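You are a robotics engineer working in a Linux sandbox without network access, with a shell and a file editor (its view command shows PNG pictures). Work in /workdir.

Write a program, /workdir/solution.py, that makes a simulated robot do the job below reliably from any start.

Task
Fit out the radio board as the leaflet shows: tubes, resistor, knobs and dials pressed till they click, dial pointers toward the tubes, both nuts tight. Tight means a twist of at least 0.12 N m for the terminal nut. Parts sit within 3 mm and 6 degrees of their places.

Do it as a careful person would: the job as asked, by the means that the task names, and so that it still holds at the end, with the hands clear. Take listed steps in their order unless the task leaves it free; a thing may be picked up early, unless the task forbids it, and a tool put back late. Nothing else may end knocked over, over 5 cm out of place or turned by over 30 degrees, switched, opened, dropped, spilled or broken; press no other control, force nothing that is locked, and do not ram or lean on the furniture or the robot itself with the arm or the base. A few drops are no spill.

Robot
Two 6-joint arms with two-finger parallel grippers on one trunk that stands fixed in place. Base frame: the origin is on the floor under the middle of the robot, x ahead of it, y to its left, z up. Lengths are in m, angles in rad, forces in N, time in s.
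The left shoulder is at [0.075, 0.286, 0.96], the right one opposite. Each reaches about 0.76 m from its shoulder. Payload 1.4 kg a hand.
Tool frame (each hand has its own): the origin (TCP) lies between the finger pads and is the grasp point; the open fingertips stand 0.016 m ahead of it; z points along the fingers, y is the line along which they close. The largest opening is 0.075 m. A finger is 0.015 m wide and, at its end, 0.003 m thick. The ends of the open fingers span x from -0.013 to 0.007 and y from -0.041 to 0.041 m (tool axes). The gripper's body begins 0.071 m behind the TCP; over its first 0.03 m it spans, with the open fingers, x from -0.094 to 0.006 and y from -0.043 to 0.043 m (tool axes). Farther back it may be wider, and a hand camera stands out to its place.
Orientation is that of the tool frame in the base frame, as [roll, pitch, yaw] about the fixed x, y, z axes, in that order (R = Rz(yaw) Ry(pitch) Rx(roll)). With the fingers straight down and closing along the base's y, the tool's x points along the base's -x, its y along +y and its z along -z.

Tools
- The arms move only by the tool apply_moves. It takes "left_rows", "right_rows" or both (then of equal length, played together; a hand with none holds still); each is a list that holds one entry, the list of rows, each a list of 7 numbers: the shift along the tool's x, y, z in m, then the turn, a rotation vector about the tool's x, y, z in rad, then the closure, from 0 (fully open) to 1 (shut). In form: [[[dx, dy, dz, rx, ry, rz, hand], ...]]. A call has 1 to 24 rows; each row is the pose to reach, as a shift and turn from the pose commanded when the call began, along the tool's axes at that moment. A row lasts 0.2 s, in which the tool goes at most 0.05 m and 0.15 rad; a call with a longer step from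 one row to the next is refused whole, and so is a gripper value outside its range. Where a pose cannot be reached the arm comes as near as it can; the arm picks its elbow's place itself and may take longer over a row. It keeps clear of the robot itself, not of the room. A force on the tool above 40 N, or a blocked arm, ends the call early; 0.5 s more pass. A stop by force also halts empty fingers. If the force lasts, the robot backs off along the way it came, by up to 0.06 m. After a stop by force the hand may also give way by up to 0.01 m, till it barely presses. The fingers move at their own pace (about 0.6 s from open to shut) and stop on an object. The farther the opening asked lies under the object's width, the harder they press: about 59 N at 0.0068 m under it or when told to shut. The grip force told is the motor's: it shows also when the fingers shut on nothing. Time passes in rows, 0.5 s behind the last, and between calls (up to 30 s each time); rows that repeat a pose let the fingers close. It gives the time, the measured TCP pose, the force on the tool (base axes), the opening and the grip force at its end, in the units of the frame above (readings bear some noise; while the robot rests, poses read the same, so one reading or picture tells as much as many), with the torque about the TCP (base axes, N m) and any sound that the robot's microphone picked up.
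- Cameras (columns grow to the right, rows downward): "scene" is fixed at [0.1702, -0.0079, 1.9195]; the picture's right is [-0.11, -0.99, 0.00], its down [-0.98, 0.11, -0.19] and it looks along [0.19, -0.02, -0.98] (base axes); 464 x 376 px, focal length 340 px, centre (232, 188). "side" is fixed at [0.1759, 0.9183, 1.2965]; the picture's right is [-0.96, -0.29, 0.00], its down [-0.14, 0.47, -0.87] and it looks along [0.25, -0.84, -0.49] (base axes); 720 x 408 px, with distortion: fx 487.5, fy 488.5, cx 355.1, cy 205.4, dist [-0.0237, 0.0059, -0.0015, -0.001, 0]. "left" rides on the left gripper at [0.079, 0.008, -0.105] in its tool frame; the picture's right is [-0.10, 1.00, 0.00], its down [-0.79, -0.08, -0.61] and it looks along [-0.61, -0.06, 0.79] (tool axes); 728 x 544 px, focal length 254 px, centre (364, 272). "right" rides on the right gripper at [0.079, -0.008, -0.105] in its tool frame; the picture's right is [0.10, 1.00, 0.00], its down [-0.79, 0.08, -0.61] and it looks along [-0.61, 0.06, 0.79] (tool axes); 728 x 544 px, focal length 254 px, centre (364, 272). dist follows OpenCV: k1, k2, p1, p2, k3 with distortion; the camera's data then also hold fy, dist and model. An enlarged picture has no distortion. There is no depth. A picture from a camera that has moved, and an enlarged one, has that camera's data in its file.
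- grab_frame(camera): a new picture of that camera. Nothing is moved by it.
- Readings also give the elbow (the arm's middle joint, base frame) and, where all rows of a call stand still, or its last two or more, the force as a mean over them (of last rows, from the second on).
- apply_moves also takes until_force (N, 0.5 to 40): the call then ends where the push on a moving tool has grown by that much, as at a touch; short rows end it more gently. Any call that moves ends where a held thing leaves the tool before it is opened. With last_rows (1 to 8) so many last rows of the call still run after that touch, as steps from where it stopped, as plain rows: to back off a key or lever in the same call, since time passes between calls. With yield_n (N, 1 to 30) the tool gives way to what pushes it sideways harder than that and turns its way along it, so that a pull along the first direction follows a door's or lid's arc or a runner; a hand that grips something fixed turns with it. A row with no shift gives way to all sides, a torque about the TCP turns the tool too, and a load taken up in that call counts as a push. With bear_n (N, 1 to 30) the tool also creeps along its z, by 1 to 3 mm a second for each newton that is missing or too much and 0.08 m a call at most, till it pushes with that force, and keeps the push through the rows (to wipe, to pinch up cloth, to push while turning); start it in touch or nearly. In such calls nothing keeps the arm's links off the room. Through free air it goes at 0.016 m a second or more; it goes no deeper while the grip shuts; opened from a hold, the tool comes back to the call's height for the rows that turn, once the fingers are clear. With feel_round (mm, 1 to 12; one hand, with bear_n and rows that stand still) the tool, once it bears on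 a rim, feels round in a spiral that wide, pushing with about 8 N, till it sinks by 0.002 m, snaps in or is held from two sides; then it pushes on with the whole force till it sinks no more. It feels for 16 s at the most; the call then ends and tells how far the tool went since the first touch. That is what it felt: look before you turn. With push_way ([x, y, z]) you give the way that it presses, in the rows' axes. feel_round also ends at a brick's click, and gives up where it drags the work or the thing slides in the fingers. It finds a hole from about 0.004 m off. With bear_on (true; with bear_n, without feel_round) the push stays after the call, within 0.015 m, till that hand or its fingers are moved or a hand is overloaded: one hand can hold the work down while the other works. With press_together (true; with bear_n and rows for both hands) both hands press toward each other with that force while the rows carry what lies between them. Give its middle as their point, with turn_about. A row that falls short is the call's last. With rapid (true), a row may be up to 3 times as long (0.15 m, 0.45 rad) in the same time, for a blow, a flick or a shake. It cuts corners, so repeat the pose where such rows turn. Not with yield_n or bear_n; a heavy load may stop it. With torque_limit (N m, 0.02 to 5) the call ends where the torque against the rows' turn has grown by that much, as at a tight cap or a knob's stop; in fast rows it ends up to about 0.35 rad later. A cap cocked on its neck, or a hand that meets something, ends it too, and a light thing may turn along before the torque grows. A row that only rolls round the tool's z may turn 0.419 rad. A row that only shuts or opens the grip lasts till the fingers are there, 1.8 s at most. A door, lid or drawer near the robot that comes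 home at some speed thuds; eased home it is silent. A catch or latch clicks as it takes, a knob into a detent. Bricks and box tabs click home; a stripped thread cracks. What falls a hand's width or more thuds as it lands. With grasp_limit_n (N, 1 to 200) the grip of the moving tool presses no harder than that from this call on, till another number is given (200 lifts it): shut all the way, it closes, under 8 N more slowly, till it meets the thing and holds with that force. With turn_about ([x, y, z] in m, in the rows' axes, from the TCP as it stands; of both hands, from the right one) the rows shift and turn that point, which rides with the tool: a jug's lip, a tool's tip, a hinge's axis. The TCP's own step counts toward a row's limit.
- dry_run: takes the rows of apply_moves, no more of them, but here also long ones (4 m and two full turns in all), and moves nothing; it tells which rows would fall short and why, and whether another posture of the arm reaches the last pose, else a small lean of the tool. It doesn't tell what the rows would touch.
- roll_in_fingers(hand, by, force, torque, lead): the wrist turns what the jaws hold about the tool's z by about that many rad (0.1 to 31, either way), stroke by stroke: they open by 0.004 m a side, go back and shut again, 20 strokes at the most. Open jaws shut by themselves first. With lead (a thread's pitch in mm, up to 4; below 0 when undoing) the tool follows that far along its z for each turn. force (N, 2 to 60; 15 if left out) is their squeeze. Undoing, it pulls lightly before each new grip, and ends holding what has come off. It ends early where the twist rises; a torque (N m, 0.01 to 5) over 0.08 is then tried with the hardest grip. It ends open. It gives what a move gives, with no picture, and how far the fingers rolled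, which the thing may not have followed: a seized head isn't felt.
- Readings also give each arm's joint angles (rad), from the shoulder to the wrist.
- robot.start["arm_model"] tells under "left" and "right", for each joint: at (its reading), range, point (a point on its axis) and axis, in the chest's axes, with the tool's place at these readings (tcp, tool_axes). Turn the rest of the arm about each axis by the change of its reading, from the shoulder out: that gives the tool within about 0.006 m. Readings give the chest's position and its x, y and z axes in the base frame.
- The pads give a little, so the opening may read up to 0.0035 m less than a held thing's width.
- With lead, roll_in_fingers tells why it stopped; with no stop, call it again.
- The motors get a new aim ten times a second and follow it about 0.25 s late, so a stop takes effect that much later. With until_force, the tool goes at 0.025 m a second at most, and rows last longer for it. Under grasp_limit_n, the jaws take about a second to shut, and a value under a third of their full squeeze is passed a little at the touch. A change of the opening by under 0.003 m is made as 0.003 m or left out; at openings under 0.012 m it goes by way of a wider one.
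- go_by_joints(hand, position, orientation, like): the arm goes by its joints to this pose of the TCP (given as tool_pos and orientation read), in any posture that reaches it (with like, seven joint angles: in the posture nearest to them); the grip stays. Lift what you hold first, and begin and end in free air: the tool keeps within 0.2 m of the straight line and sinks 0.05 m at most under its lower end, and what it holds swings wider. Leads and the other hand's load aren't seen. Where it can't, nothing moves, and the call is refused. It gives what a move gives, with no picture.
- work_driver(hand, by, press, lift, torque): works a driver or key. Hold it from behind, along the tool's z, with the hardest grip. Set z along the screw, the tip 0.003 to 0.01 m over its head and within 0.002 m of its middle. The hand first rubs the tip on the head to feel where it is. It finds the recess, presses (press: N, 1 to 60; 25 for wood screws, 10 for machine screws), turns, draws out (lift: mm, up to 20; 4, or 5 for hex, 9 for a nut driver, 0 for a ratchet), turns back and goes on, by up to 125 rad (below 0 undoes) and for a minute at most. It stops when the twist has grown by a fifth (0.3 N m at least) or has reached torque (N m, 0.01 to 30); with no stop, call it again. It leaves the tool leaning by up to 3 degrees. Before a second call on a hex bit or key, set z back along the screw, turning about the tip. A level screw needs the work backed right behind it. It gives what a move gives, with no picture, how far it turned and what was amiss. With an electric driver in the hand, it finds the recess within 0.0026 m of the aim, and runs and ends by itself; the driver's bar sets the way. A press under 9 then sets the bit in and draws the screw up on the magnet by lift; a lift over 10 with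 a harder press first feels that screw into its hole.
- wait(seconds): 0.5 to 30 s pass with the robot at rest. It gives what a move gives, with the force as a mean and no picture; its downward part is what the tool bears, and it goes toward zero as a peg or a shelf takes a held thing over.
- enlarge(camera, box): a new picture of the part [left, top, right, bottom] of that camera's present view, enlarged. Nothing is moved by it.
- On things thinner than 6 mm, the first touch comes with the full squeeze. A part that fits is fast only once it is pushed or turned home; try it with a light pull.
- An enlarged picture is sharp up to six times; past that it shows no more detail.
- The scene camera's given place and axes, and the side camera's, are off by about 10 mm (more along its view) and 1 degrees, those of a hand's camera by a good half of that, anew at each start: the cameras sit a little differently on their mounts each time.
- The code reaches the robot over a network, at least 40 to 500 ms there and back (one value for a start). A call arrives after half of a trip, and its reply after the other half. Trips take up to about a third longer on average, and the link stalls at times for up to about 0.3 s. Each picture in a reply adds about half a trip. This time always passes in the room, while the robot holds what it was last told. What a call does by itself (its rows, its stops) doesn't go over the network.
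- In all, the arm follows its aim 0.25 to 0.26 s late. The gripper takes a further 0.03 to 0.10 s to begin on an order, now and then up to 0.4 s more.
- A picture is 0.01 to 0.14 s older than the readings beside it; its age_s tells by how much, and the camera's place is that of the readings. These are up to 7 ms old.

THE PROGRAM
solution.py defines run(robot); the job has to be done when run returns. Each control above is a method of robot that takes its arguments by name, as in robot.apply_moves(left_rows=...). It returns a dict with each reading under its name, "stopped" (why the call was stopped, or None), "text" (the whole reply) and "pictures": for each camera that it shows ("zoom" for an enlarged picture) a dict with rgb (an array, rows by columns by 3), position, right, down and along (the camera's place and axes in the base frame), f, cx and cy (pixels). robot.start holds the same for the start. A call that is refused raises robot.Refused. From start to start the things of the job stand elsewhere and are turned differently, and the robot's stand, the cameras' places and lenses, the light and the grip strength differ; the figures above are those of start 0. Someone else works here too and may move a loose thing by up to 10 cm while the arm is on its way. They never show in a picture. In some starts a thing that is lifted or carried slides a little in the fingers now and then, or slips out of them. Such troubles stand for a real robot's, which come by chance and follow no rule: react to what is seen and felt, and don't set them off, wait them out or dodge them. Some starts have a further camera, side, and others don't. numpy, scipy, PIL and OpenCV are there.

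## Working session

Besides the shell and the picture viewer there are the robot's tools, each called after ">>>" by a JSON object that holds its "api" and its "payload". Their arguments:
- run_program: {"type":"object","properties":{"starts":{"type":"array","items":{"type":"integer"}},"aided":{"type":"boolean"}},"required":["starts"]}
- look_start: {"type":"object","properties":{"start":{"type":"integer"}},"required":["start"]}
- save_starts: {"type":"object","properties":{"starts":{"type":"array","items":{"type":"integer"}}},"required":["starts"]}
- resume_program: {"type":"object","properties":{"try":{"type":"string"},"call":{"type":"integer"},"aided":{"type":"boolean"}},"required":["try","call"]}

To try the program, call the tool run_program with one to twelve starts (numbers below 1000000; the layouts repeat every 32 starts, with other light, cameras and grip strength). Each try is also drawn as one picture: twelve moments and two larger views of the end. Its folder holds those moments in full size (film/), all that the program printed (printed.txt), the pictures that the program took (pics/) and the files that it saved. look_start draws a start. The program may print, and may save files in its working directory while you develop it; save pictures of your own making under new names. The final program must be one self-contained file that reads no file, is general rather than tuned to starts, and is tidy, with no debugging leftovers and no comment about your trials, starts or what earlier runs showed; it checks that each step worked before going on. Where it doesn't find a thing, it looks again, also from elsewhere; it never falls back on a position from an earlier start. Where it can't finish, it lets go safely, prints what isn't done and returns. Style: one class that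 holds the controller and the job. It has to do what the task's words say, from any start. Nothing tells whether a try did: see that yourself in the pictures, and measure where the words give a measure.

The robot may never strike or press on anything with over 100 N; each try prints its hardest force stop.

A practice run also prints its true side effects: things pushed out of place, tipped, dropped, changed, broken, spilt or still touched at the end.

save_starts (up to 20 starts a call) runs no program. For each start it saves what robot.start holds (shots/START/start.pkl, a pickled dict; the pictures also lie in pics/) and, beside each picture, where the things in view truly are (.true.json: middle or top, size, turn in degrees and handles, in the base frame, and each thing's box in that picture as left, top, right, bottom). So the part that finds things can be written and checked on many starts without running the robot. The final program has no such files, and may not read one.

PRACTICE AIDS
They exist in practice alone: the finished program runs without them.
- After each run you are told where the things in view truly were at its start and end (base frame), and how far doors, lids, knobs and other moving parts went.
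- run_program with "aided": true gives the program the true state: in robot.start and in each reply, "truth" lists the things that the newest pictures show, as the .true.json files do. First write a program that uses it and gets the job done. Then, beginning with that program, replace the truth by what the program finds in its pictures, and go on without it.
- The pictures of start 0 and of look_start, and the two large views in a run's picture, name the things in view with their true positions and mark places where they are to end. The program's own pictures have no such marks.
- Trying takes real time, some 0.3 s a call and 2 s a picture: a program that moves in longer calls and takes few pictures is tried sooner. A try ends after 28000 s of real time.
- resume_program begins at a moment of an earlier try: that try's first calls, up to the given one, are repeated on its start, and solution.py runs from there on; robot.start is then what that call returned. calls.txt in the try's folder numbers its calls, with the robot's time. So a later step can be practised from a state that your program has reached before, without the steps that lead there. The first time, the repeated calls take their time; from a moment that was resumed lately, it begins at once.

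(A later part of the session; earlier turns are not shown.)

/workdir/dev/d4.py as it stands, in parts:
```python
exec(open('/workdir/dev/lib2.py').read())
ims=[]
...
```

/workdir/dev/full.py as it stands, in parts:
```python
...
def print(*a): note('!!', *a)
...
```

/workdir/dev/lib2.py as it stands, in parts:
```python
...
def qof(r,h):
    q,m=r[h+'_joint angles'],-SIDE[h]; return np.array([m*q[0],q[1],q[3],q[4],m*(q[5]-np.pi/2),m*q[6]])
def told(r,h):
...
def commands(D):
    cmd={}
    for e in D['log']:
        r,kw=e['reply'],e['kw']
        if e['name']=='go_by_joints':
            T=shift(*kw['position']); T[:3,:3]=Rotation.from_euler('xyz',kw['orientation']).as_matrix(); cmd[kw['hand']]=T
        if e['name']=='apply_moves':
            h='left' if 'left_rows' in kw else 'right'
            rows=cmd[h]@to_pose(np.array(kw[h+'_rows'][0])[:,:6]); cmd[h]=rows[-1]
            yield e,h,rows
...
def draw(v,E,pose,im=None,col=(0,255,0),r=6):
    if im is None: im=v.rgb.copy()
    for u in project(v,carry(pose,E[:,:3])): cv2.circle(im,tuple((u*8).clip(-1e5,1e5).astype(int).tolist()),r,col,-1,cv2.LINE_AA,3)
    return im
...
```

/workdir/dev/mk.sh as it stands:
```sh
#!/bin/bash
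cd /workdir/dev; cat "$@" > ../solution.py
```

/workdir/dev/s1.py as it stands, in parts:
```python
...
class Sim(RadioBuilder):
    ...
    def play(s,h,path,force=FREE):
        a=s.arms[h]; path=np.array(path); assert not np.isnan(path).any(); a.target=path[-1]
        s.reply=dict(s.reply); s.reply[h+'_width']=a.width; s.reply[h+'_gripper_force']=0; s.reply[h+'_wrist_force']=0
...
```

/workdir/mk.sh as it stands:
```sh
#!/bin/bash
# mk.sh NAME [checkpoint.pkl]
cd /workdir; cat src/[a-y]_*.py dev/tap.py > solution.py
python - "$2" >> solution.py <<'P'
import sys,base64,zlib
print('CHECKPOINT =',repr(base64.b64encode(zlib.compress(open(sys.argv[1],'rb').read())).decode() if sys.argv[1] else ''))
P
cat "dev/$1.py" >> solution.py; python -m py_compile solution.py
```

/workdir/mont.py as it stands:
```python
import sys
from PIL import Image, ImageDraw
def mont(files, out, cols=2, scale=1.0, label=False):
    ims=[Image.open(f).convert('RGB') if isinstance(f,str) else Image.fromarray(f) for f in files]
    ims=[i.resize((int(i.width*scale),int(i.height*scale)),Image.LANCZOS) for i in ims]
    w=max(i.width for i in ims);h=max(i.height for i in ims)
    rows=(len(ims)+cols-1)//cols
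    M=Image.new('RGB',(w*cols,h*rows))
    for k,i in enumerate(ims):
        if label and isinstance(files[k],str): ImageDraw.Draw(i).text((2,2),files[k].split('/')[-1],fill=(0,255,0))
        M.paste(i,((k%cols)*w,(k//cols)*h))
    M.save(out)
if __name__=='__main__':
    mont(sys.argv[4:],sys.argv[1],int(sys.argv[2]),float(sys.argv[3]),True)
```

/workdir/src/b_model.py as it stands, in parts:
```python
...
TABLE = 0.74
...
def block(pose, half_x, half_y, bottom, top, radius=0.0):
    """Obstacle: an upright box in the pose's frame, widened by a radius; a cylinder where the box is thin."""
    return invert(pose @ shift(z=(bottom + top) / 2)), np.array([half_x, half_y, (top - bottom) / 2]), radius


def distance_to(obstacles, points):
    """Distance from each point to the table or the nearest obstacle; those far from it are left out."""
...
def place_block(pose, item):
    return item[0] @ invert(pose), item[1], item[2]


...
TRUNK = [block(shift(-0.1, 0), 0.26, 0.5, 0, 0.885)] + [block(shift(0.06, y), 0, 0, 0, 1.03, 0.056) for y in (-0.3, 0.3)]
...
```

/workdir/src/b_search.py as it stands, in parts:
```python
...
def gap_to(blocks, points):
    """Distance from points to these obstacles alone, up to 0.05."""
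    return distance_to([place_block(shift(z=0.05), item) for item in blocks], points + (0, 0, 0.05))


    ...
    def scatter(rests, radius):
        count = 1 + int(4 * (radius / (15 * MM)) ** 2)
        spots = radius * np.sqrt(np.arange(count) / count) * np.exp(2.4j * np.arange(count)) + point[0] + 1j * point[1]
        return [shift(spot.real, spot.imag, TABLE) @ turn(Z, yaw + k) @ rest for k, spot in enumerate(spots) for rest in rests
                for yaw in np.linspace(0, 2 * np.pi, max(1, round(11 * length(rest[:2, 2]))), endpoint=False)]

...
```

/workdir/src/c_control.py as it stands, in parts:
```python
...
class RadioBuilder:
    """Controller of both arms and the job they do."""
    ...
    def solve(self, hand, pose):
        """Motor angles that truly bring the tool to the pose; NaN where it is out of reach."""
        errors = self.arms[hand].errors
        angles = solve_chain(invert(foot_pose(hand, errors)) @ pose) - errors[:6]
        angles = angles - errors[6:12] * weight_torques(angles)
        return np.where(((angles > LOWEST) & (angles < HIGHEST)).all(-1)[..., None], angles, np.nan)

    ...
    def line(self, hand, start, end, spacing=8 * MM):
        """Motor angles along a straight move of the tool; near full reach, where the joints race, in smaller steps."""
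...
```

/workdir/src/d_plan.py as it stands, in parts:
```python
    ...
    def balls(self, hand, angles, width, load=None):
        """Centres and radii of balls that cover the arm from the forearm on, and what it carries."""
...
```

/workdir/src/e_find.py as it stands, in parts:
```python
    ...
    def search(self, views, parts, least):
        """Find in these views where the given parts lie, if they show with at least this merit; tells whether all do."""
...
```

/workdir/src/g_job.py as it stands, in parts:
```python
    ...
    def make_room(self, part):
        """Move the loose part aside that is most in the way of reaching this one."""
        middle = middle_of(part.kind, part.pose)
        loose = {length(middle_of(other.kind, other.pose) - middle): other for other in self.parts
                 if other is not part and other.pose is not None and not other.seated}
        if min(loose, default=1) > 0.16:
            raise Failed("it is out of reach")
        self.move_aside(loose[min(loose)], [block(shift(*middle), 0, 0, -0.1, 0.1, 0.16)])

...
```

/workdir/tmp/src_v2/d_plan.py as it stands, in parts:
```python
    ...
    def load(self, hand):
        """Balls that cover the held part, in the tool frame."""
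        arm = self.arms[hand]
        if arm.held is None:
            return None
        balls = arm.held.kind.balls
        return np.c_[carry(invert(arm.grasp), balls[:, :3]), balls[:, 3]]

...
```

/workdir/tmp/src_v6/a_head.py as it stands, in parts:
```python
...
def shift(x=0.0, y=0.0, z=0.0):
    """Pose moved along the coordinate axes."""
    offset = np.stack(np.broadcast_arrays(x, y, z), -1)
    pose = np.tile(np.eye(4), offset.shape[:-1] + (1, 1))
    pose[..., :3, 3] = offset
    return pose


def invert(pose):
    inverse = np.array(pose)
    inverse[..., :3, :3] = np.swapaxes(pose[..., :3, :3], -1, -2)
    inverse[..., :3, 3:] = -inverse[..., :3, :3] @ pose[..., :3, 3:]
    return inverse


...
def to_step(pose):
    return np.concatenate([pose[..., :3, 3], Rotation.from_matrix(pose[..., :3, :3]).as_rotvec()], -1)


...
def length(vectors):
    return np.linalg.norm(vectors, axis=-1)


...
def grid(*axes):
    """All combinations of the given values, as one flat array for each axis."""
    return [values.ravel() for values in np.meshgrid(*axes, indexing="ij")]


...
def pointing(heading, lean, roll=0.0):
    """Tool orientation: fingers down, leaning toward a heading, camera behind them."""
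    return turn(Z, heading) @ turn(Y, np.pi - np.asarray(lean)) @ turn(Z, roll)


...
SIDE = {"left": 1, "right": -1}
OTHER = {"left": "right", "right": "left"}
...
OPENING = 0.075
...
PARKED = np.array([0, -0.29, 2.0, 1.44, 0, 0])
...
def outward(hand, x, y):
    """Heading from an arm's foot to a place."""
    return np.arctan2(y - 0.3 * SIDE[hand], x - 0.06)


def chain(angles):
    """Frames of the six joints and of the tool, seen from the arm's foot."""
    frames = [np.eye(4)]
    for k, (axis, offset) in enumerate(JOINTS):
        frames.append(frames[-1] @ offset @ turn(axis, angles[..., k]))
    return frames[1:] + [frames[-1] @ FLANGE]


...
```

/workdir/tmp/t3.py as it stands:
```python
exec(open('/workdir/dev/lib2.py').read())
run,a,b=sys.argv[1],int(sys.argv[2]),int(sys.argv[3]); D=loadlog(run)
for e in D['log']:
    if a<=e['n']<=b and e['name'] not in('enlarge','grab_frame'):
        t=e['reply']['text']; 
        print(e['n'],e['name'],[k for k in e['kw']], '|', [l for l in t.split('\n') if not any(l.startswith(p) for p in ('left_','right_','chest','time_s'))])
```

View /workdir/tmp/m.png

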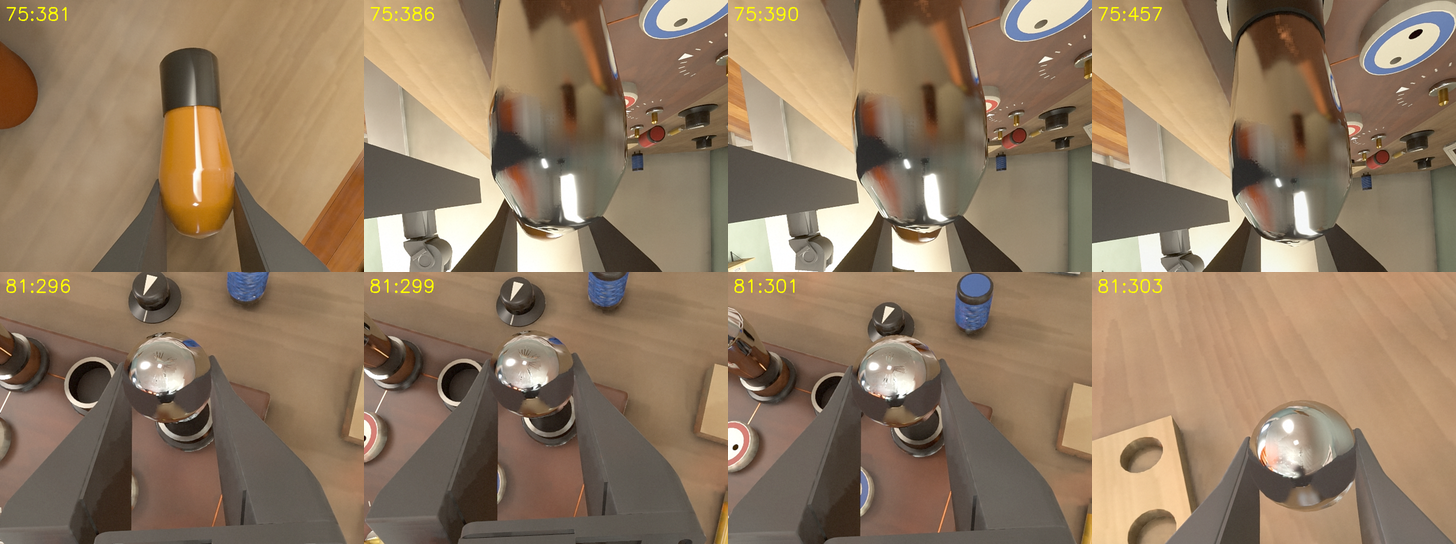

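```bash
cd /workdir && cat > tmp/u5.py <<'E'
exec(open('/workdir/dev/lib2.py').read())
import re
class Dummy:
    start={h+'_joint angles':[0]*7 for h in SIDE}; Refused=Exception
b=RadioBuilder(Dummy())
for d in sorted(glob.glob('/workdir/runs/0[23]*_*/log.pkl')):
    D=pickle.load(open(d,'rb'))
    if 'log' not in D: continue
    hits=[e for e in D['log'] if 'out of reach' in e['reply'].get('text','')]
    last=-9
    for e in hits:
        t=[l for l in e['reply']['text'].split('\n') if 'out of reach' in l][0]
        if e['n']-last>6:
            h='left' if 'left_rows' in e['kw'] else 'right'; r=e['reply']; q=qof(r,h); w=r[h+'_width']
            c,rad=b.balls(h,q,w); oc,orad=b.balls(OTHER[h],qof(r,OTHER[h]),r[OTHER[h]+'_width'])
            dt=np.array([gap_to([i],c)-rad for i in TRUNK]); k=np.unravel_index(dt.argmin(),dt.shape)
            do=length(c[:,None]-oc)-rad[:,None]-orad; j=np.unravel_index(do.argmin(),do.shape)
            cc,_=b.balls(OTHER[h],PARKED,OPENING); dm=gap_to([block(shift(*x),0,0,-.05,.05,.075) for x in cc[[0,52,58,59,63]]],c)-rad
            print(d[14:-8],e['n'],h[0],re.sub(r'.*?\(row \d+: ','',t)[:48],'| trunk',int(k[0]),int(k[1]),round(dt.min()*1e3),c[k[1]],'| arm',int(j[0]),int(j[1]),round(do.min()*1e3),round(dm.min()*1e3),'q',q)
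        last=e['n']
E
python tmp/u5.py
```

```text
028_start37 191 l the arm would meet the robot's body; short by 0. | trunk 2 58 -1 [0.14 0.29 0.97] | arm 42 44 437 148 q [-0.27 -0.1   2.46  0.8   0.21  0.14]
028_start37 226 l joint 4 at its end (1 is at the shoulder); short | trunk 0 22 179 [0.43 0.37 0.87] | arm 63 44 569 179 q [ 0.1   0.86  1.04  1.52 -0.01  0.94]
028_start37 238 l joint 4 at its end (1 is at the shoulder); short | trunk 0 1 366 [0.49 0.55 1.06] | arm 63 59 656 366 q [0.46 0.71 0.54 1.53 0.02 1.7 ]
028_start37 252 r the arm would meet the robot's body; short by 0. | trunk 1 58 -10 [ 0.12 -0.33  0.99] | arm 59 63 692 253 q [-0.14 -0.78  2.52  0.69  0.18 -0.11]
028_start37 298 l joint 4 at its end (1 is at the shoulder); short | trunk 0 1 363 [0.5  0.53 1.05] | arm 63 59 656 363 q [0.41 0.68 0.59 1.53 0.03 1.74]
028_start37 305 l joint 4 at its end (1 is at the shoulder); short | trunk 0 21 412 [0.48 0.49 1.1 ] | arm 63 59 600 412 q [ 0.23  0.59  0.6   1.52 -0.77 -1.17]
028_start37 330 r joint 6 at its end (1 is at the shoulder); short | trunk 0 22 180 [ 0.67 -0.35  0.87] | arm 42 58 619 180 q [-0.1   0.81  1.25  0.44 -0.3  -2.05]
028_start37 349 r joint 4 at its end (1 is at the shoulder); short | trunk 0 21 345 [ 0.44 -0.27  1.04] | arm 58 58 526 345 q [0.1  0.41 1.02 1.53 0.3  0.61]
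028_start37 381 r joint 6 at its end (1 is at the shoulder); short | trunk 0 0 335 [ 0.45 -0.17  1.03] | arm 58 60 144 335 q [0.3  0.24 1.34 1.26 0.24 2.05]
028_start37 411 r joint 4 at its end (1 is at the shoulder); short | trunk 0 0 372 [ 0.43 -0.35  1.06] | arm 50 60 385 372 q [-0.21  0.39  0.94  1.52 -0.26  0.03]
028_start37 426 l joint 4 at its end (1 is at the shoulder); short | trunk 0 0 276 [0.48 0.18 0.97] | arm 60 50 393 276 q [-0.37  0.8   0.68  1.53 -0.38 -0.15]
028_start37 433 l joint 4 at its end (1 is at the shoulder); short | trunk 0 0 362 [0.44 0.19 1.05] | arm 60 50 377 362 q [-0.45  0.52  0.83  1.53 -0.5   0.06]
028_start37 508 l the arm is stretched; short by 0.028 m and 0.07  | trunk 0 63 624 [0.18 0.27 1.35] | arm 45 58 505 624 q [-0.21  0.29  0.36  0.43  0.07  0.71]
028_start43 160 r the arm would meet the robot's body; short by 0. | trunk 1 58 -4 [ 0.13 -0.33  0.98] | arm 59 45 534 154 q [-0.13 -0.14  2.47  0.81  0.16 -0.11]
031_start70 997 r the arm would meet the robot's body; short by 0. | trunk 0 0 85 [0.34 0.04 0.78] | arm 60 42 215 85 q [ 0.94  0.49  2.22 -0.31  0.1   0.2 ]
031_start70 1035 r the arm would meet the robot's body; short by 0. | trunk 0 0 84 [ 0.34 -0.06  0.78] | arm 44 19 308 84 q [ 0.73  0.29  2.5  -0.36 -0.04  0.02]
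031_start71 976 r the arm would meet the robot's body; short by 0. | trunk 0 58 22 [0.2  0.12 0.82] | arm 61 18 118 90 q [1.11 0.79 1.55 0.84 0.79 1.72]
031_start80 181 l the arm would meet the robot's body; short by 0. | trunk 0 58 109 [0.23 0.09 0.82] | arm 60 44 290 109 q [-0.79  0.23  2.47 -0.15 -0.89 -0.85]
031_start81 509 r the arm would meet the other arm; short by 0.009 | trunk 0 0 139 [0.36 0.15 0.83] | arm 60 20 18 8 q [1.11 0.99 0.93 0.88 0.55 1.06]
```

```bash
cd /workdir && cat > tmp/u6.py <<'E'
exec(open('/workdir/dev/lib2.py').read())
class Dummy:
    start={h+'_joint angles':[0]*7 for h in SIDE}; Refused=Exception
b=RadioBuilder(Dummy()); R=[]
for d in sorted(glob.glob('/workdir/runs/02[5-8]*_*/log.pkl')+glob.glob('/workdir/runs/03*_*/log.pkl')):
    D=pickle.load(open(d,'rb'))
    for h in SIDE:
        E=[e for e in D['log'] if h+'_rows' in e['kw'] and 'out of reach' not in e['reply']['text']]
        if not E: continue
        q=np.array([qof(e['reply'],h) for e in E]); c,rad=b.balls(h,q,.05); oc,orad=b.balls(OTHER[h],PARKED,.05)
        for t,item in enumerate(TRUNK):
            g=gap_to([item],c)-rad
            for name,sl in (('finger',slice(0,42)),('body',slice(42,55)),('cam',slice(55,59)),('link',slice(59,64))):
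                k=np.unravel_index(g[:,sl].argmin(),g[:,sl].shape); R.append((min(t,1),name,g[:,sl].min(),d[14:-8],E[k[0]]['n'],c[k[0],sl][k[1]]))
        g=(length(c[:,:,None]-oc)-rad[:,None]-orad); k=np.unravel_index(g.argmin(),g.shape); R.append((2,'arm',g.min(),d[14:-8],E[k[0]]['n'],k[1:]))
for key in sorted({r[:2] for r in R}):
    s=sorted((r for r in R if r[:2]==key),key=lambda r:r[2])[:4]
    print(key,[(round(r[2]*1e3),r[3].replace('start',''),r[4],np.round(r[5],3).tolist()) for r in s])
print(b.balls('left',PARKED,.05)[0][[0,52,58,59,63,20,44]])
E
python tmp/u6.py; python tmp/t3.py 031_start71 975 982 | cut -c1-330
```

```text
(0, 'body') [(4, '031_75', 79, [0.182, -0.277, 0.83]), (5, '027_3', 334, [0.183, 0.303, 0.846]), (10, '027_11', 75, [0.188, -0.275, 0.832]), (15, '025_6', 376, [0.184, 0.523, 0.836])]
(0, 'cam') [(-2, '028_43', 117, [0.181, 0.166, 0.884]), (3, '027_8', 262, [0.186, 0.338, 0.868]), (4, '031_70', 250, [0.187, 0.199, 0.844]), (5, '028_33', 327, [0.188, 0.437, 0.858])]
(0, 'finger') [(-7, '031_75', 79, [0.163, -0.278, 0.817]), (-1, '027_11', 75, [0.169, -0.278, 0.819]), (4, '031_71', 247, [0.166, 0.04, 0.764]), (7, '028_43', 328, [0.169, -0.166, 0.76])]
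(0, 'link') [(92, '031_75', 83, [0.369, -0.376, 0.82]), (94, '028_43', 370, [0.453, -0.367, 0.822]), (97, '027_11', 78, [0.377, -0.334, 0.825]), (112, '031_77', 693, [0.423, 0.02, 0.84])]
(1, 'body') [(51, '027_8', 960, [0.69, -0.25, 0.759]), (51, '027_8', 960, [0.69, -0.25, 0.759]), (56, '026_4', 759, [0.72, -0.291, 0.764]), (56, '026_4', 759, [0.72, -0.291, 0.764])]
(1, 'cam') [(-11, '028_37', 250, [0.118, -0.335, 0.992]), (22, '027_3', 667, [0.16, 0.316, 0.964]), (25, '028_43', 377, [0.145, -0.241, 0.925]), (29, '025_6', 405, [0.116, 0.393, 0.986])]
(1, 'finger') [(14, '028_43', 369, [0.298, -0.298, 0.705]), (14, '028_43', 369, [0.298, -0.298, 0.705]), (16, '031_75', 82, [0.261, -0.281, 0.708]), (16, '031_75', 82, [0.261, -0.281, 0.708])]
(1, 'link') [(30, '027_3', 447, [0.154, -0.312, 1.081]), (58, '031_70', 784, [0.155, -0.277, 1.112]), (72, '031_67', 365, [0.149, -0.326, 1.129]), (74, '027_19', 329, [0.159, -0.264, 1.126])]
(2, 'arm') [(18, '031_70', 635, [60, 41]), (20, '027_11', 846, [61, 20]), (21, '028_42', 382, [61, 41]), (22, '027_10', 614, [60, 36])]
[[0.2  0.27 0.98]
 [0.25 0.3  1.13]
 [0.12 0.3  1.12]
 [0.26 0.3  1.24]
 [0.14 0.3  1.26]
 [0.3  0.27 1.05]
 [0.29 0.33 1.07]]
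975 apply_moves ['right_rows'] | ["right joints allow a turn about the tool's z of: [0.175, -3.84]", 'stops so far: 5']
976 apply_moves ['right_rows'] | ["right hand out of reach, approached as far as the arm can: row 3 (row 3: the arm would meet the robot's body; short by 0.003 m and 0.017 rad)", "right joints allow a turn about the tool's z of: [0.175, 0.0]", 'stops so far: 5']
977 go_by_joints ['hand', 'position', 'orientation'] | ['stops so far: 5']
978 apply_moves ['right_rows'] | ["right hand out of reach, approached as far as the arm can: row 2 (row 2: the arm would meet the robot's body; short by 0.011 m and 0.035 rad)", "right joints allow a turn about the tool's z of: [0.175, 0.0]", 'stops so far: 5']
979 go_by_joints ['hand', 'position', 'orientation'] | ['stops so far: 5']
980 apply_moves ['right_rows'] | ["right hand out of reach, approached as far as the arm can: row 2 (row 2: the arm would meet the robot's body; short by 0.024 m and 0.07 rad)", "right joints allow a turn about the tool's z of: [0.175, 0.0]", 'stops so far: 5']
981 go_by_joints ['hand', 'position', 'orientation'] | ['stops so far: 5']
982 apply_moves ['right_rows'] | ["right joints allow a turn about the tool's z of: [0.175, -0.175]", 'heard: snap', 'stops so far: 5']
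```

```bash
cd /workdir && cat > dev/x12.py <<'E'
def run(robot):
    b = RadioBuilder(robot); out = []; rng = np.random.default_rng(int(abs(robot.start['left_tool_pos'][0]) * 1e4)); draw = rng.uniform
    for h in SIDE: b.arms[h].width = 0.05; b.play(h, [PARKED])
    for h, side in SIDE.items():
        home = b.solve(h, shift(0.40, 0.2 * side, 0.98) @ pointing(-0.25 * side, 0.2))
        b.play(h, [home]); aim = b.arms[h].aim
        oc, orad = b.balls(OTHER[h], PARKED, 0.05)
        n = 60000
        x, y, z = draw(0.12, 0.45, n), side * draw(-0.3, 0.6, n), 0.755 + 0.3 * draw(0, 1, n) ** 2
        q = b.solve(h, shift(x, y, z) @ pointing(outward(h, x, y) + draw(-1.8, 1.8, n), draw(-0.9, 1.3, n), draw(-2, 2, n)))
        q = q[~np.isnan(q).any(1)][:6000]
        c, r = b.balls(h, q, 0.05)
        g = np.array([(gap_to([item], c) - r).min(1) + 10 * 0 for item in TRUNK])
        ga = np.array([(length(cc[:, None] - oc) - r[:, None] - orad).min() for cc in c])
        xm = (c[..., 0] - r).min(1)
        groups = [np.flatnonzero((g[0] > -0.03) & (g[0] < 0.0) & (ga > 0.03))[:170], np.flatnonzero((g[1:].min(0) > -0.03) & (g[1:].min(0) < 0.0))[:50],
                  np.flatnonzero((ga > -0.02) & (ga < 0.01))[:70], np.flatnonzero((q[:, 2] > 2.3) & (g.min(0) > 0))[:60]]
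        for k, group in enumerate(groups):
            for target in q[group]:
                share = np.r_[np.linspace(0.1, 0.66, 6), np.linspace(0.7, 1, 18)]
                path = aim + share[:, None] * (target - aim)
                steps = to_step(invert(chain(aim)[-1]) @ chain(path)[-1])
                try: text = robot.dry_run(**{h + '_rows': [np.c_[steps, np.full(24, 1 / 3)].tolist()]})['text']
                except robot.Refused as e: text = 'REFUSED ' + str(e)
                out.append((h, k, path, text))
        b.play(h, [PARKED])
    pickle.dump(out, open('dry.pkl', 'wb')); print(len(out)); print(out[0][3][:600]); print(out[1][3][:600])
E
./mk.sh x12
```

```text
(no output)
```

>>> {"api": "run_program", "payload": {"starts": [32,33]}}

```text
start 32: the program ran to its end; ended at 71 s after 701 calls; force stops 0; side effects: none; picture: runs/032_start32/film.png
truly, at the start (base frame, m): radio board middle [0.435, -0.05, 0.762], turned -90.0 degrees; green coil middle [0.608, -0.25, 0.768], turned -116.0 degrees; red coil middle [0.596, -0.031, 0.768], turned 5.0 degrees; blue coil middle [0.399, -0.43, 0.768], turned -20.0 degrees; copper shield can middle [0.334, 0.409, 0.773], turned -88.0 degrees; copper shield can middle [0.39, 0.277, 0.773], turned -152.0 degrees; silvered amplifier tube middle [0.594, 0.052, 0.758], turned -160.0 degrees; silvered amplifier tube middle [0.3, 0.214, 0.758], turned -92.0 degrees; silvered amplifier tube middle [0.46, 0.475, 0.758], turned 54.0 degrees; amber detector tube middle [0.666, 0.358, 0.758], turned 30.0 degrees; silvered amplifier tube middle [0.262, 0.037, 0.758], turned -97.0 degrees; tuning dial middle [0.605, -0.143, 0.752], turned 125.0 degrees; tuning dial middle [0.413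, -0.508, 0.752], turned 104.0 degrees; rheostat knob middle [0.67, -0.329, 0.75], turned -115.0 degrees; rheostat knob middle [0.29, -0.475, 0.75], turned -32.0 degrees; terminal nut middle [0.725, -0.327, 0.746], turned -146.0 degrees
truly, at the end (base frame, m): radio board middle [0.435, -0.05, 0.762], turned -90.0 degrees; green coil middle [0.608, -0.25, 0.768], turned -116.0 degrees; red coil middle [0.596, -0.031, 0.768], turned 5.0 degrees; blue coil middle [0.399, -0.43, 0.768], turned -20.0 degrees; copper shield can middle [0.334, 0.409, 0.773], turned -88.0 degrees; copper shield can middle [0.39, 0.277, 0.773], turned -152.0 degrees; silvered amplifier tube middle [0.594, 0.052, 0.758], turned -160.0 degrees; silvered amplifier tube middle [0.3, 0.214, 0.758], turned -92.0 degrees; silvered amplifier tube middle [0.46, 0.475, 0.758], turned 54.0 degrees; amber detector tube middle [0.666, 0.358, 0.758], turned 30.0 degrees; silvered amplifier tube middle [0.262, 0.037, 0.758], turned -97.0 degrees; tuning dial middle [0.605, -0.143, 0.752], turned 125.0 degrees; tuning dial middle [0.413, -0.508, 0.752], turned 104.0 degrees; rheostat knob middle [0.67, -0.329, 0.75], turned -115.0 degrees; rheostat knob middle [0.29, -0.475, 0.75], turned -32.0 degrees; terminal nut middle [0.725, -0.327, 0.746], turned -146.0 degrees
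693
left hand would fall short: row 21, 22, 23, 24 (row 21: the arm would meet the robot's body; short by 0.006 m and 0.017 rad; no clear posture reaches the last pose from here; it does with the tool turned by [0.035, 0.506, 0.105] rad about the base axes)
every row is in reach

start 33: the program ran to its end; ended at 123 s after 698 calls; force stops 0; side effects: none; picture: runs/032_start33/film.png
truly, at the start (base frame, m): radio board middle [0.471, -0.017, 0.762], turned -92.0 degrees; green coil middle [0.361, -0.454, 0.768], turned 40.0 degrees; red coil middle [0.705, -0.339, 0.768], turned 6.0 degrees; blue coil middle [0.635, -0.103, 0.768], turned 61.0 degrees; copper shield can middle [0.635, 0.192, 0.773], turned -120.0 degrees; copper shield can middle [0.421, 0.459, 0.773], turned -93.0 degrees; silvered amplifier tube middle [0.706, 0.35, 0.758], turned 54.0 degrees; silvered amplifier tube middle [0.335, 0.266, 0.758], turned -67.0 degrees; silvered amplifier tube middle [0.641, 0.071, 0.758], turned 143.0 degrees; amber detector tube middle [0.347, 0.345, 0.758], turned -97.0 degrees; silvered amplifier tube middle [0.447, 0.311, 0.758], turned 55.0 degrees; tuning dial middle [0.513, -0.303, 0.752], turned 118.0 degrees; tuning dial middle [0.728, -0.474, 0.752], turned -134.0 degrees; rheostat knob middle [0.436, -0.486, 0.75], turned 159.0 degrees; rheostat knob middle [0.312, -0.182, 0.75], turned -121.0 degrees; terminal nut middle [0.33, -0.121, 0.746], turned -18.0 degrees
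truly, at the end (base frame, m): radio board middle [0.471, -0.017, 0.762], turned -92.0 degrees; green coil middle [0.361, -0.454, 0.768], turned 40.0 degrees; red coil middle [0.705, -0.339, 0.768], turned 6.0 degrees; blue coil middle [0.635, -0.103, 0.768], turned 61.0 degrees; copper shield can middle [0.635, 0.192, 0.773], turned -120.0 degrees; copper shield can middle [0.421, 0.459, 0.773], turned -93.0 degrees; silvered amplifier tube middle [0.706, 0.35, 0.758], turned 54.0 degrees; silvered amplifier tube middle [0.335, 0.266, 0.758], turned -67.0 degrees; silvered amplifier tube middle [0.641, 0.071, 0.758], turned 143.0 degrees; amber detector tube middle [0.347, 0.345, 0.758], turned -97.0 degrees; silvered amplifier tube middle [0.447, 0.311, 0.758], turned 55.0 degrees; tuning dial middle [0.513, -0.303, 0.752], turned 118.0 degrees; tuning dial middle [0.728, -0.474, 0.752], turned -134.0 degrees; rheostat knob middle [0.436, -0.486, 0.75], turned 159.0 degrees; rheostat knob middle [0.312, -0.182, 0.75], turned -121.0 degrees; terminal nut middle [0.33, -0.121, 0.746], turned -18.0 degrees
690
every row is in reach
left hand would fall short: row 24 (row 24: the arm would meet the robot's body; short by 0.005 m and 0.035 rad; no clear posture reaches the last pose from here; it does with the tool turned by [-0.087, 0.07, -0.244] rad about the base axes)
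```

```bash
cd /workdir && cat > tmp/u7.py <<'E'
exec(open('/workdir/dev/lib2.py').read())
import re,collections
class Dummy:
    start={h+'_joint angles':[0]*7 for h in SIDE}; Refused=Exception
b=RadioBuilder(Dummy()); OK=[];BAD=[]; why=collections.Counter()
for d in glob.glob('/workdir/runs/032_*'):
    for h,k,path,text in pickle.load(open(d+'/dry.pkl','rb')):
        m=re.search(r'\(row (\d+): ([^;]*);',text)
        if 'every row' in text: OK+=[(h,q) for q in path[-3:]]; why[k,'ok']+=1
        elif m:
            r=int(m[1])-1; why[k,m[2]]+=1
            OK+=[(h,q) for q in path[max(r-2,0):r]]
            if r>5: BAD.append((h,path[r],m[2],path[r-1]))
        else: why[k,text[:40]]+=1
for k in sorted(why): print(k,why[k])
pickle.dump((OK,BAD),open('tmp/dry.pkl','wb'))
import matplotlib; matplotlib.use('Agg'); import matplotlib.pyplot as plt
fig,ax=plt.subplots(2,2,figsize=(15,10))
def front(h,q):
    c,r=b.balls(h,q,.05); g=np.min([gap_to([i],c+0)-r for i in TRUNK],0); low=c[:,2]-TABLE-r; k=np.argmin(np.where(c[:,0]<.26,g+ (g>=low-1e-6)*.05,9)); return c[k],r[k],k,g[k]
for L,col in ((OK[::3],'g'),([x for x in BAD if 'body' in x[2]],'r')):
    F=[front(x[0],x[1]) for x in L]; c=np.array([f[0] for f in F]); r=np.array([f[1] for f in F]); k=np.array([f[2] for f in F]); g=np.array([f[3] for f in F])
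    ax[0,0].scatter(c[:,1],c[:,0]-r,c=col,s=6); ax[0,1].scatter(c[:,0]-r,c[:,2]-r,c=col,s=6); ax[1,0].scatter(k+np.random.rand(len(k))*.6,g,c=col,s=6); ax[1,1].scatter(abs(c[:,1]),g,c=col,s=6)
for a in ax.ravel(): a.grid()
plt.tight_layout(); plt.savefig('tmp/m.png',dpi=85)
E
python tmp/u7.py
```

```text
(0, 'joint 4 at its end (1 is at the shoulder)') 1
(0, 'joint 6 at its end (1 is at the shoulder)') 14
(0, 'ok') 353
(0, 'the arm would meet the other arm') 1
(0, "the arm would meet the robot's body") 311
(1, 'ok') 34
(1, 'the arm would meet the other arm') 13
(1, "the arm would meet the robot's body") 153
(2, 'ok') 86
(2, 'the arm would meet the other arm') 148
(2, "the arm would meet the robot's body") 29
(3, 'ok') 238
(3, "the arm would meet the robot's body") 2Traceback (most recent call last):
  File "/workdir/tmp/u7.py", line 17, in <module>
    import matplotlib; matplotlib.use('Agg'); import matplotlib.pyplot as plt
    ^^^^^^^^^^^^^^^^^
ModuleNotFoundError: No module named 'matplotlib'
```

View /workdir/tmp/m.png

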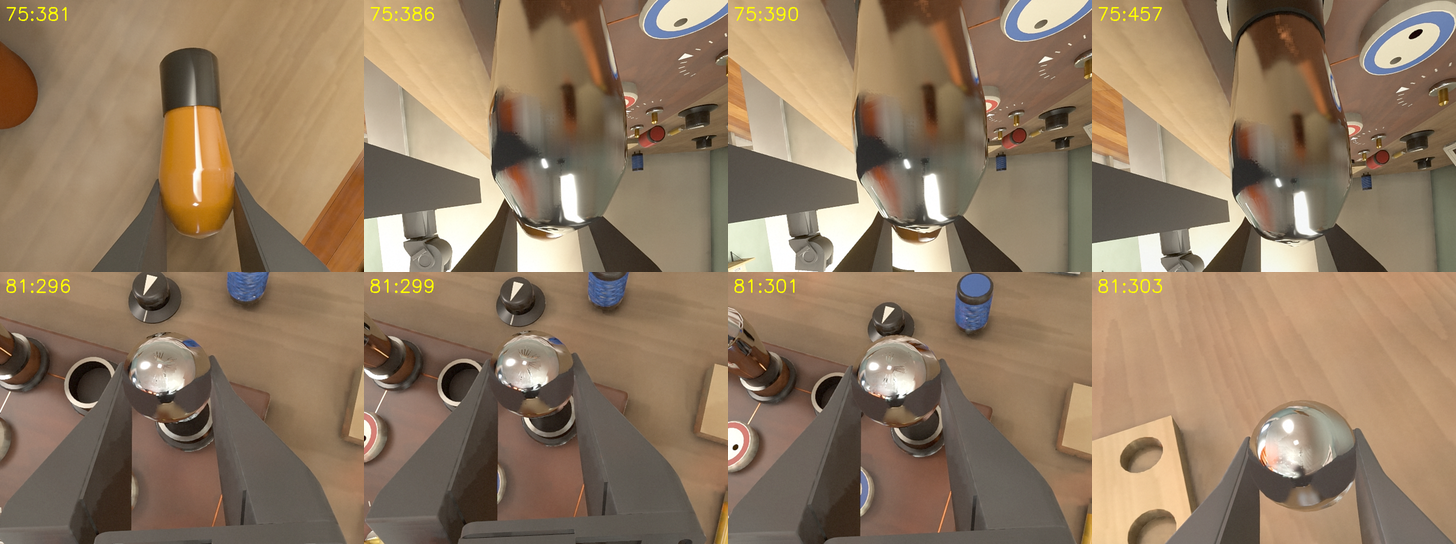

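```bash
cd /workdir && cat > tmp/plot.py <<'E'
def scatter(sets,xr,yr,title,W=740,H=440,nx=8,ny=8):
    im=np.full((H,W,3),255,np.uint8); f=lambda x,y:(int((x-xr[0])/(xr[1]-xr[0])*(W-60)+50),int(H-25-(y-yr[0])/(yr[1]-yr[0])*(H-40)))
    for x in np.linspace(*xr,nx+1): cv2.line(im,f(x,yr[0]),f(x,yr[1]),(215,)*3); cv2.putText(im,'%.3g'%x,(f(x,0)[0]-15,H-6),0,.4,(0,0,0))
    for y in np.linspace(*yr,ny+1): cv2.line(im,f(xr[0],y),f(xr[1],y),(215,)*3); cv2.putText(im,'%.3g'%y,(2,f(0,y)[1]+4),0,.4,(0,0,0))
    for xs,ys,col in sets:
        for x,y in zip(xs,ys): cv2.circle(im,f(x,y),2,col,-1)
    cv2.putText(im,title,(60,12),0,.5,(0,0,0)); return im
E
cat > tmp/u8.py <<'E'
exec(open('/workdir/dev/lib2.py').read()); exec(open('tmp/plot.py').read())
class Dummy:
    start={h+'_joint angles':[0]*7 for h in SIDE}; Refused=Exception
b=RadioBuilder(Dummy()); OK,BAD=pickle.load(open('tmp/dry.pkl','rb'))
def front(h,q):
    c,r=b.balls(h,q,.05); up=lambda i:distance_to([place_block(shift(z=1),i)],c+(0,0,1)); g=np.min([up(i) for i in TRUNK],0)-r; k=g.argmin(); return c[k],r[k],k,g[k]
P=[[],[],[],[]]
for L,col in ((OK[::2],(0,170,0)),([x for x in BAD if 'body' in x[2]],(255,0,0))):
    F=[front(x[0],x[1]) for x in L]; c=np.array([f[0] for f in F]); r=np.array([f[1] for f in F]); k=np.array([f[2] for f in F]); g=np.array([f[3] for f in F])
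    lo=c[:,2]<.9
    P[0].append((c[lo,1],(c[:,0]-r)[lo],col)); P[1].append((c[:,0]-r,c[:,2],col)); P[2].append((k+np.random.rand(len(k))*.6,g,col)); P[3].append((c[~lo,1],g[~lo],col))
ims=[scatter(P[0],(-.6,.6),(.12,.24),'y vs x-r (z<.9)',nx=12,ny=6),scatter(P[1],(.04,.24),(.74,1.14),'x-r vs z',nx=10),scatter(P[2],(0,64),(-.04,.08),'ball vs gap',ny=6),scatter(P[3],(-.6,.6),(-.04,.08),'y vs gap (z>.9)',nx=12,ny=6)]
mont(ims,'/workdir/tmp/m.png',2,1)
E
python tmp/u8.py
```

```text
(no output)
```

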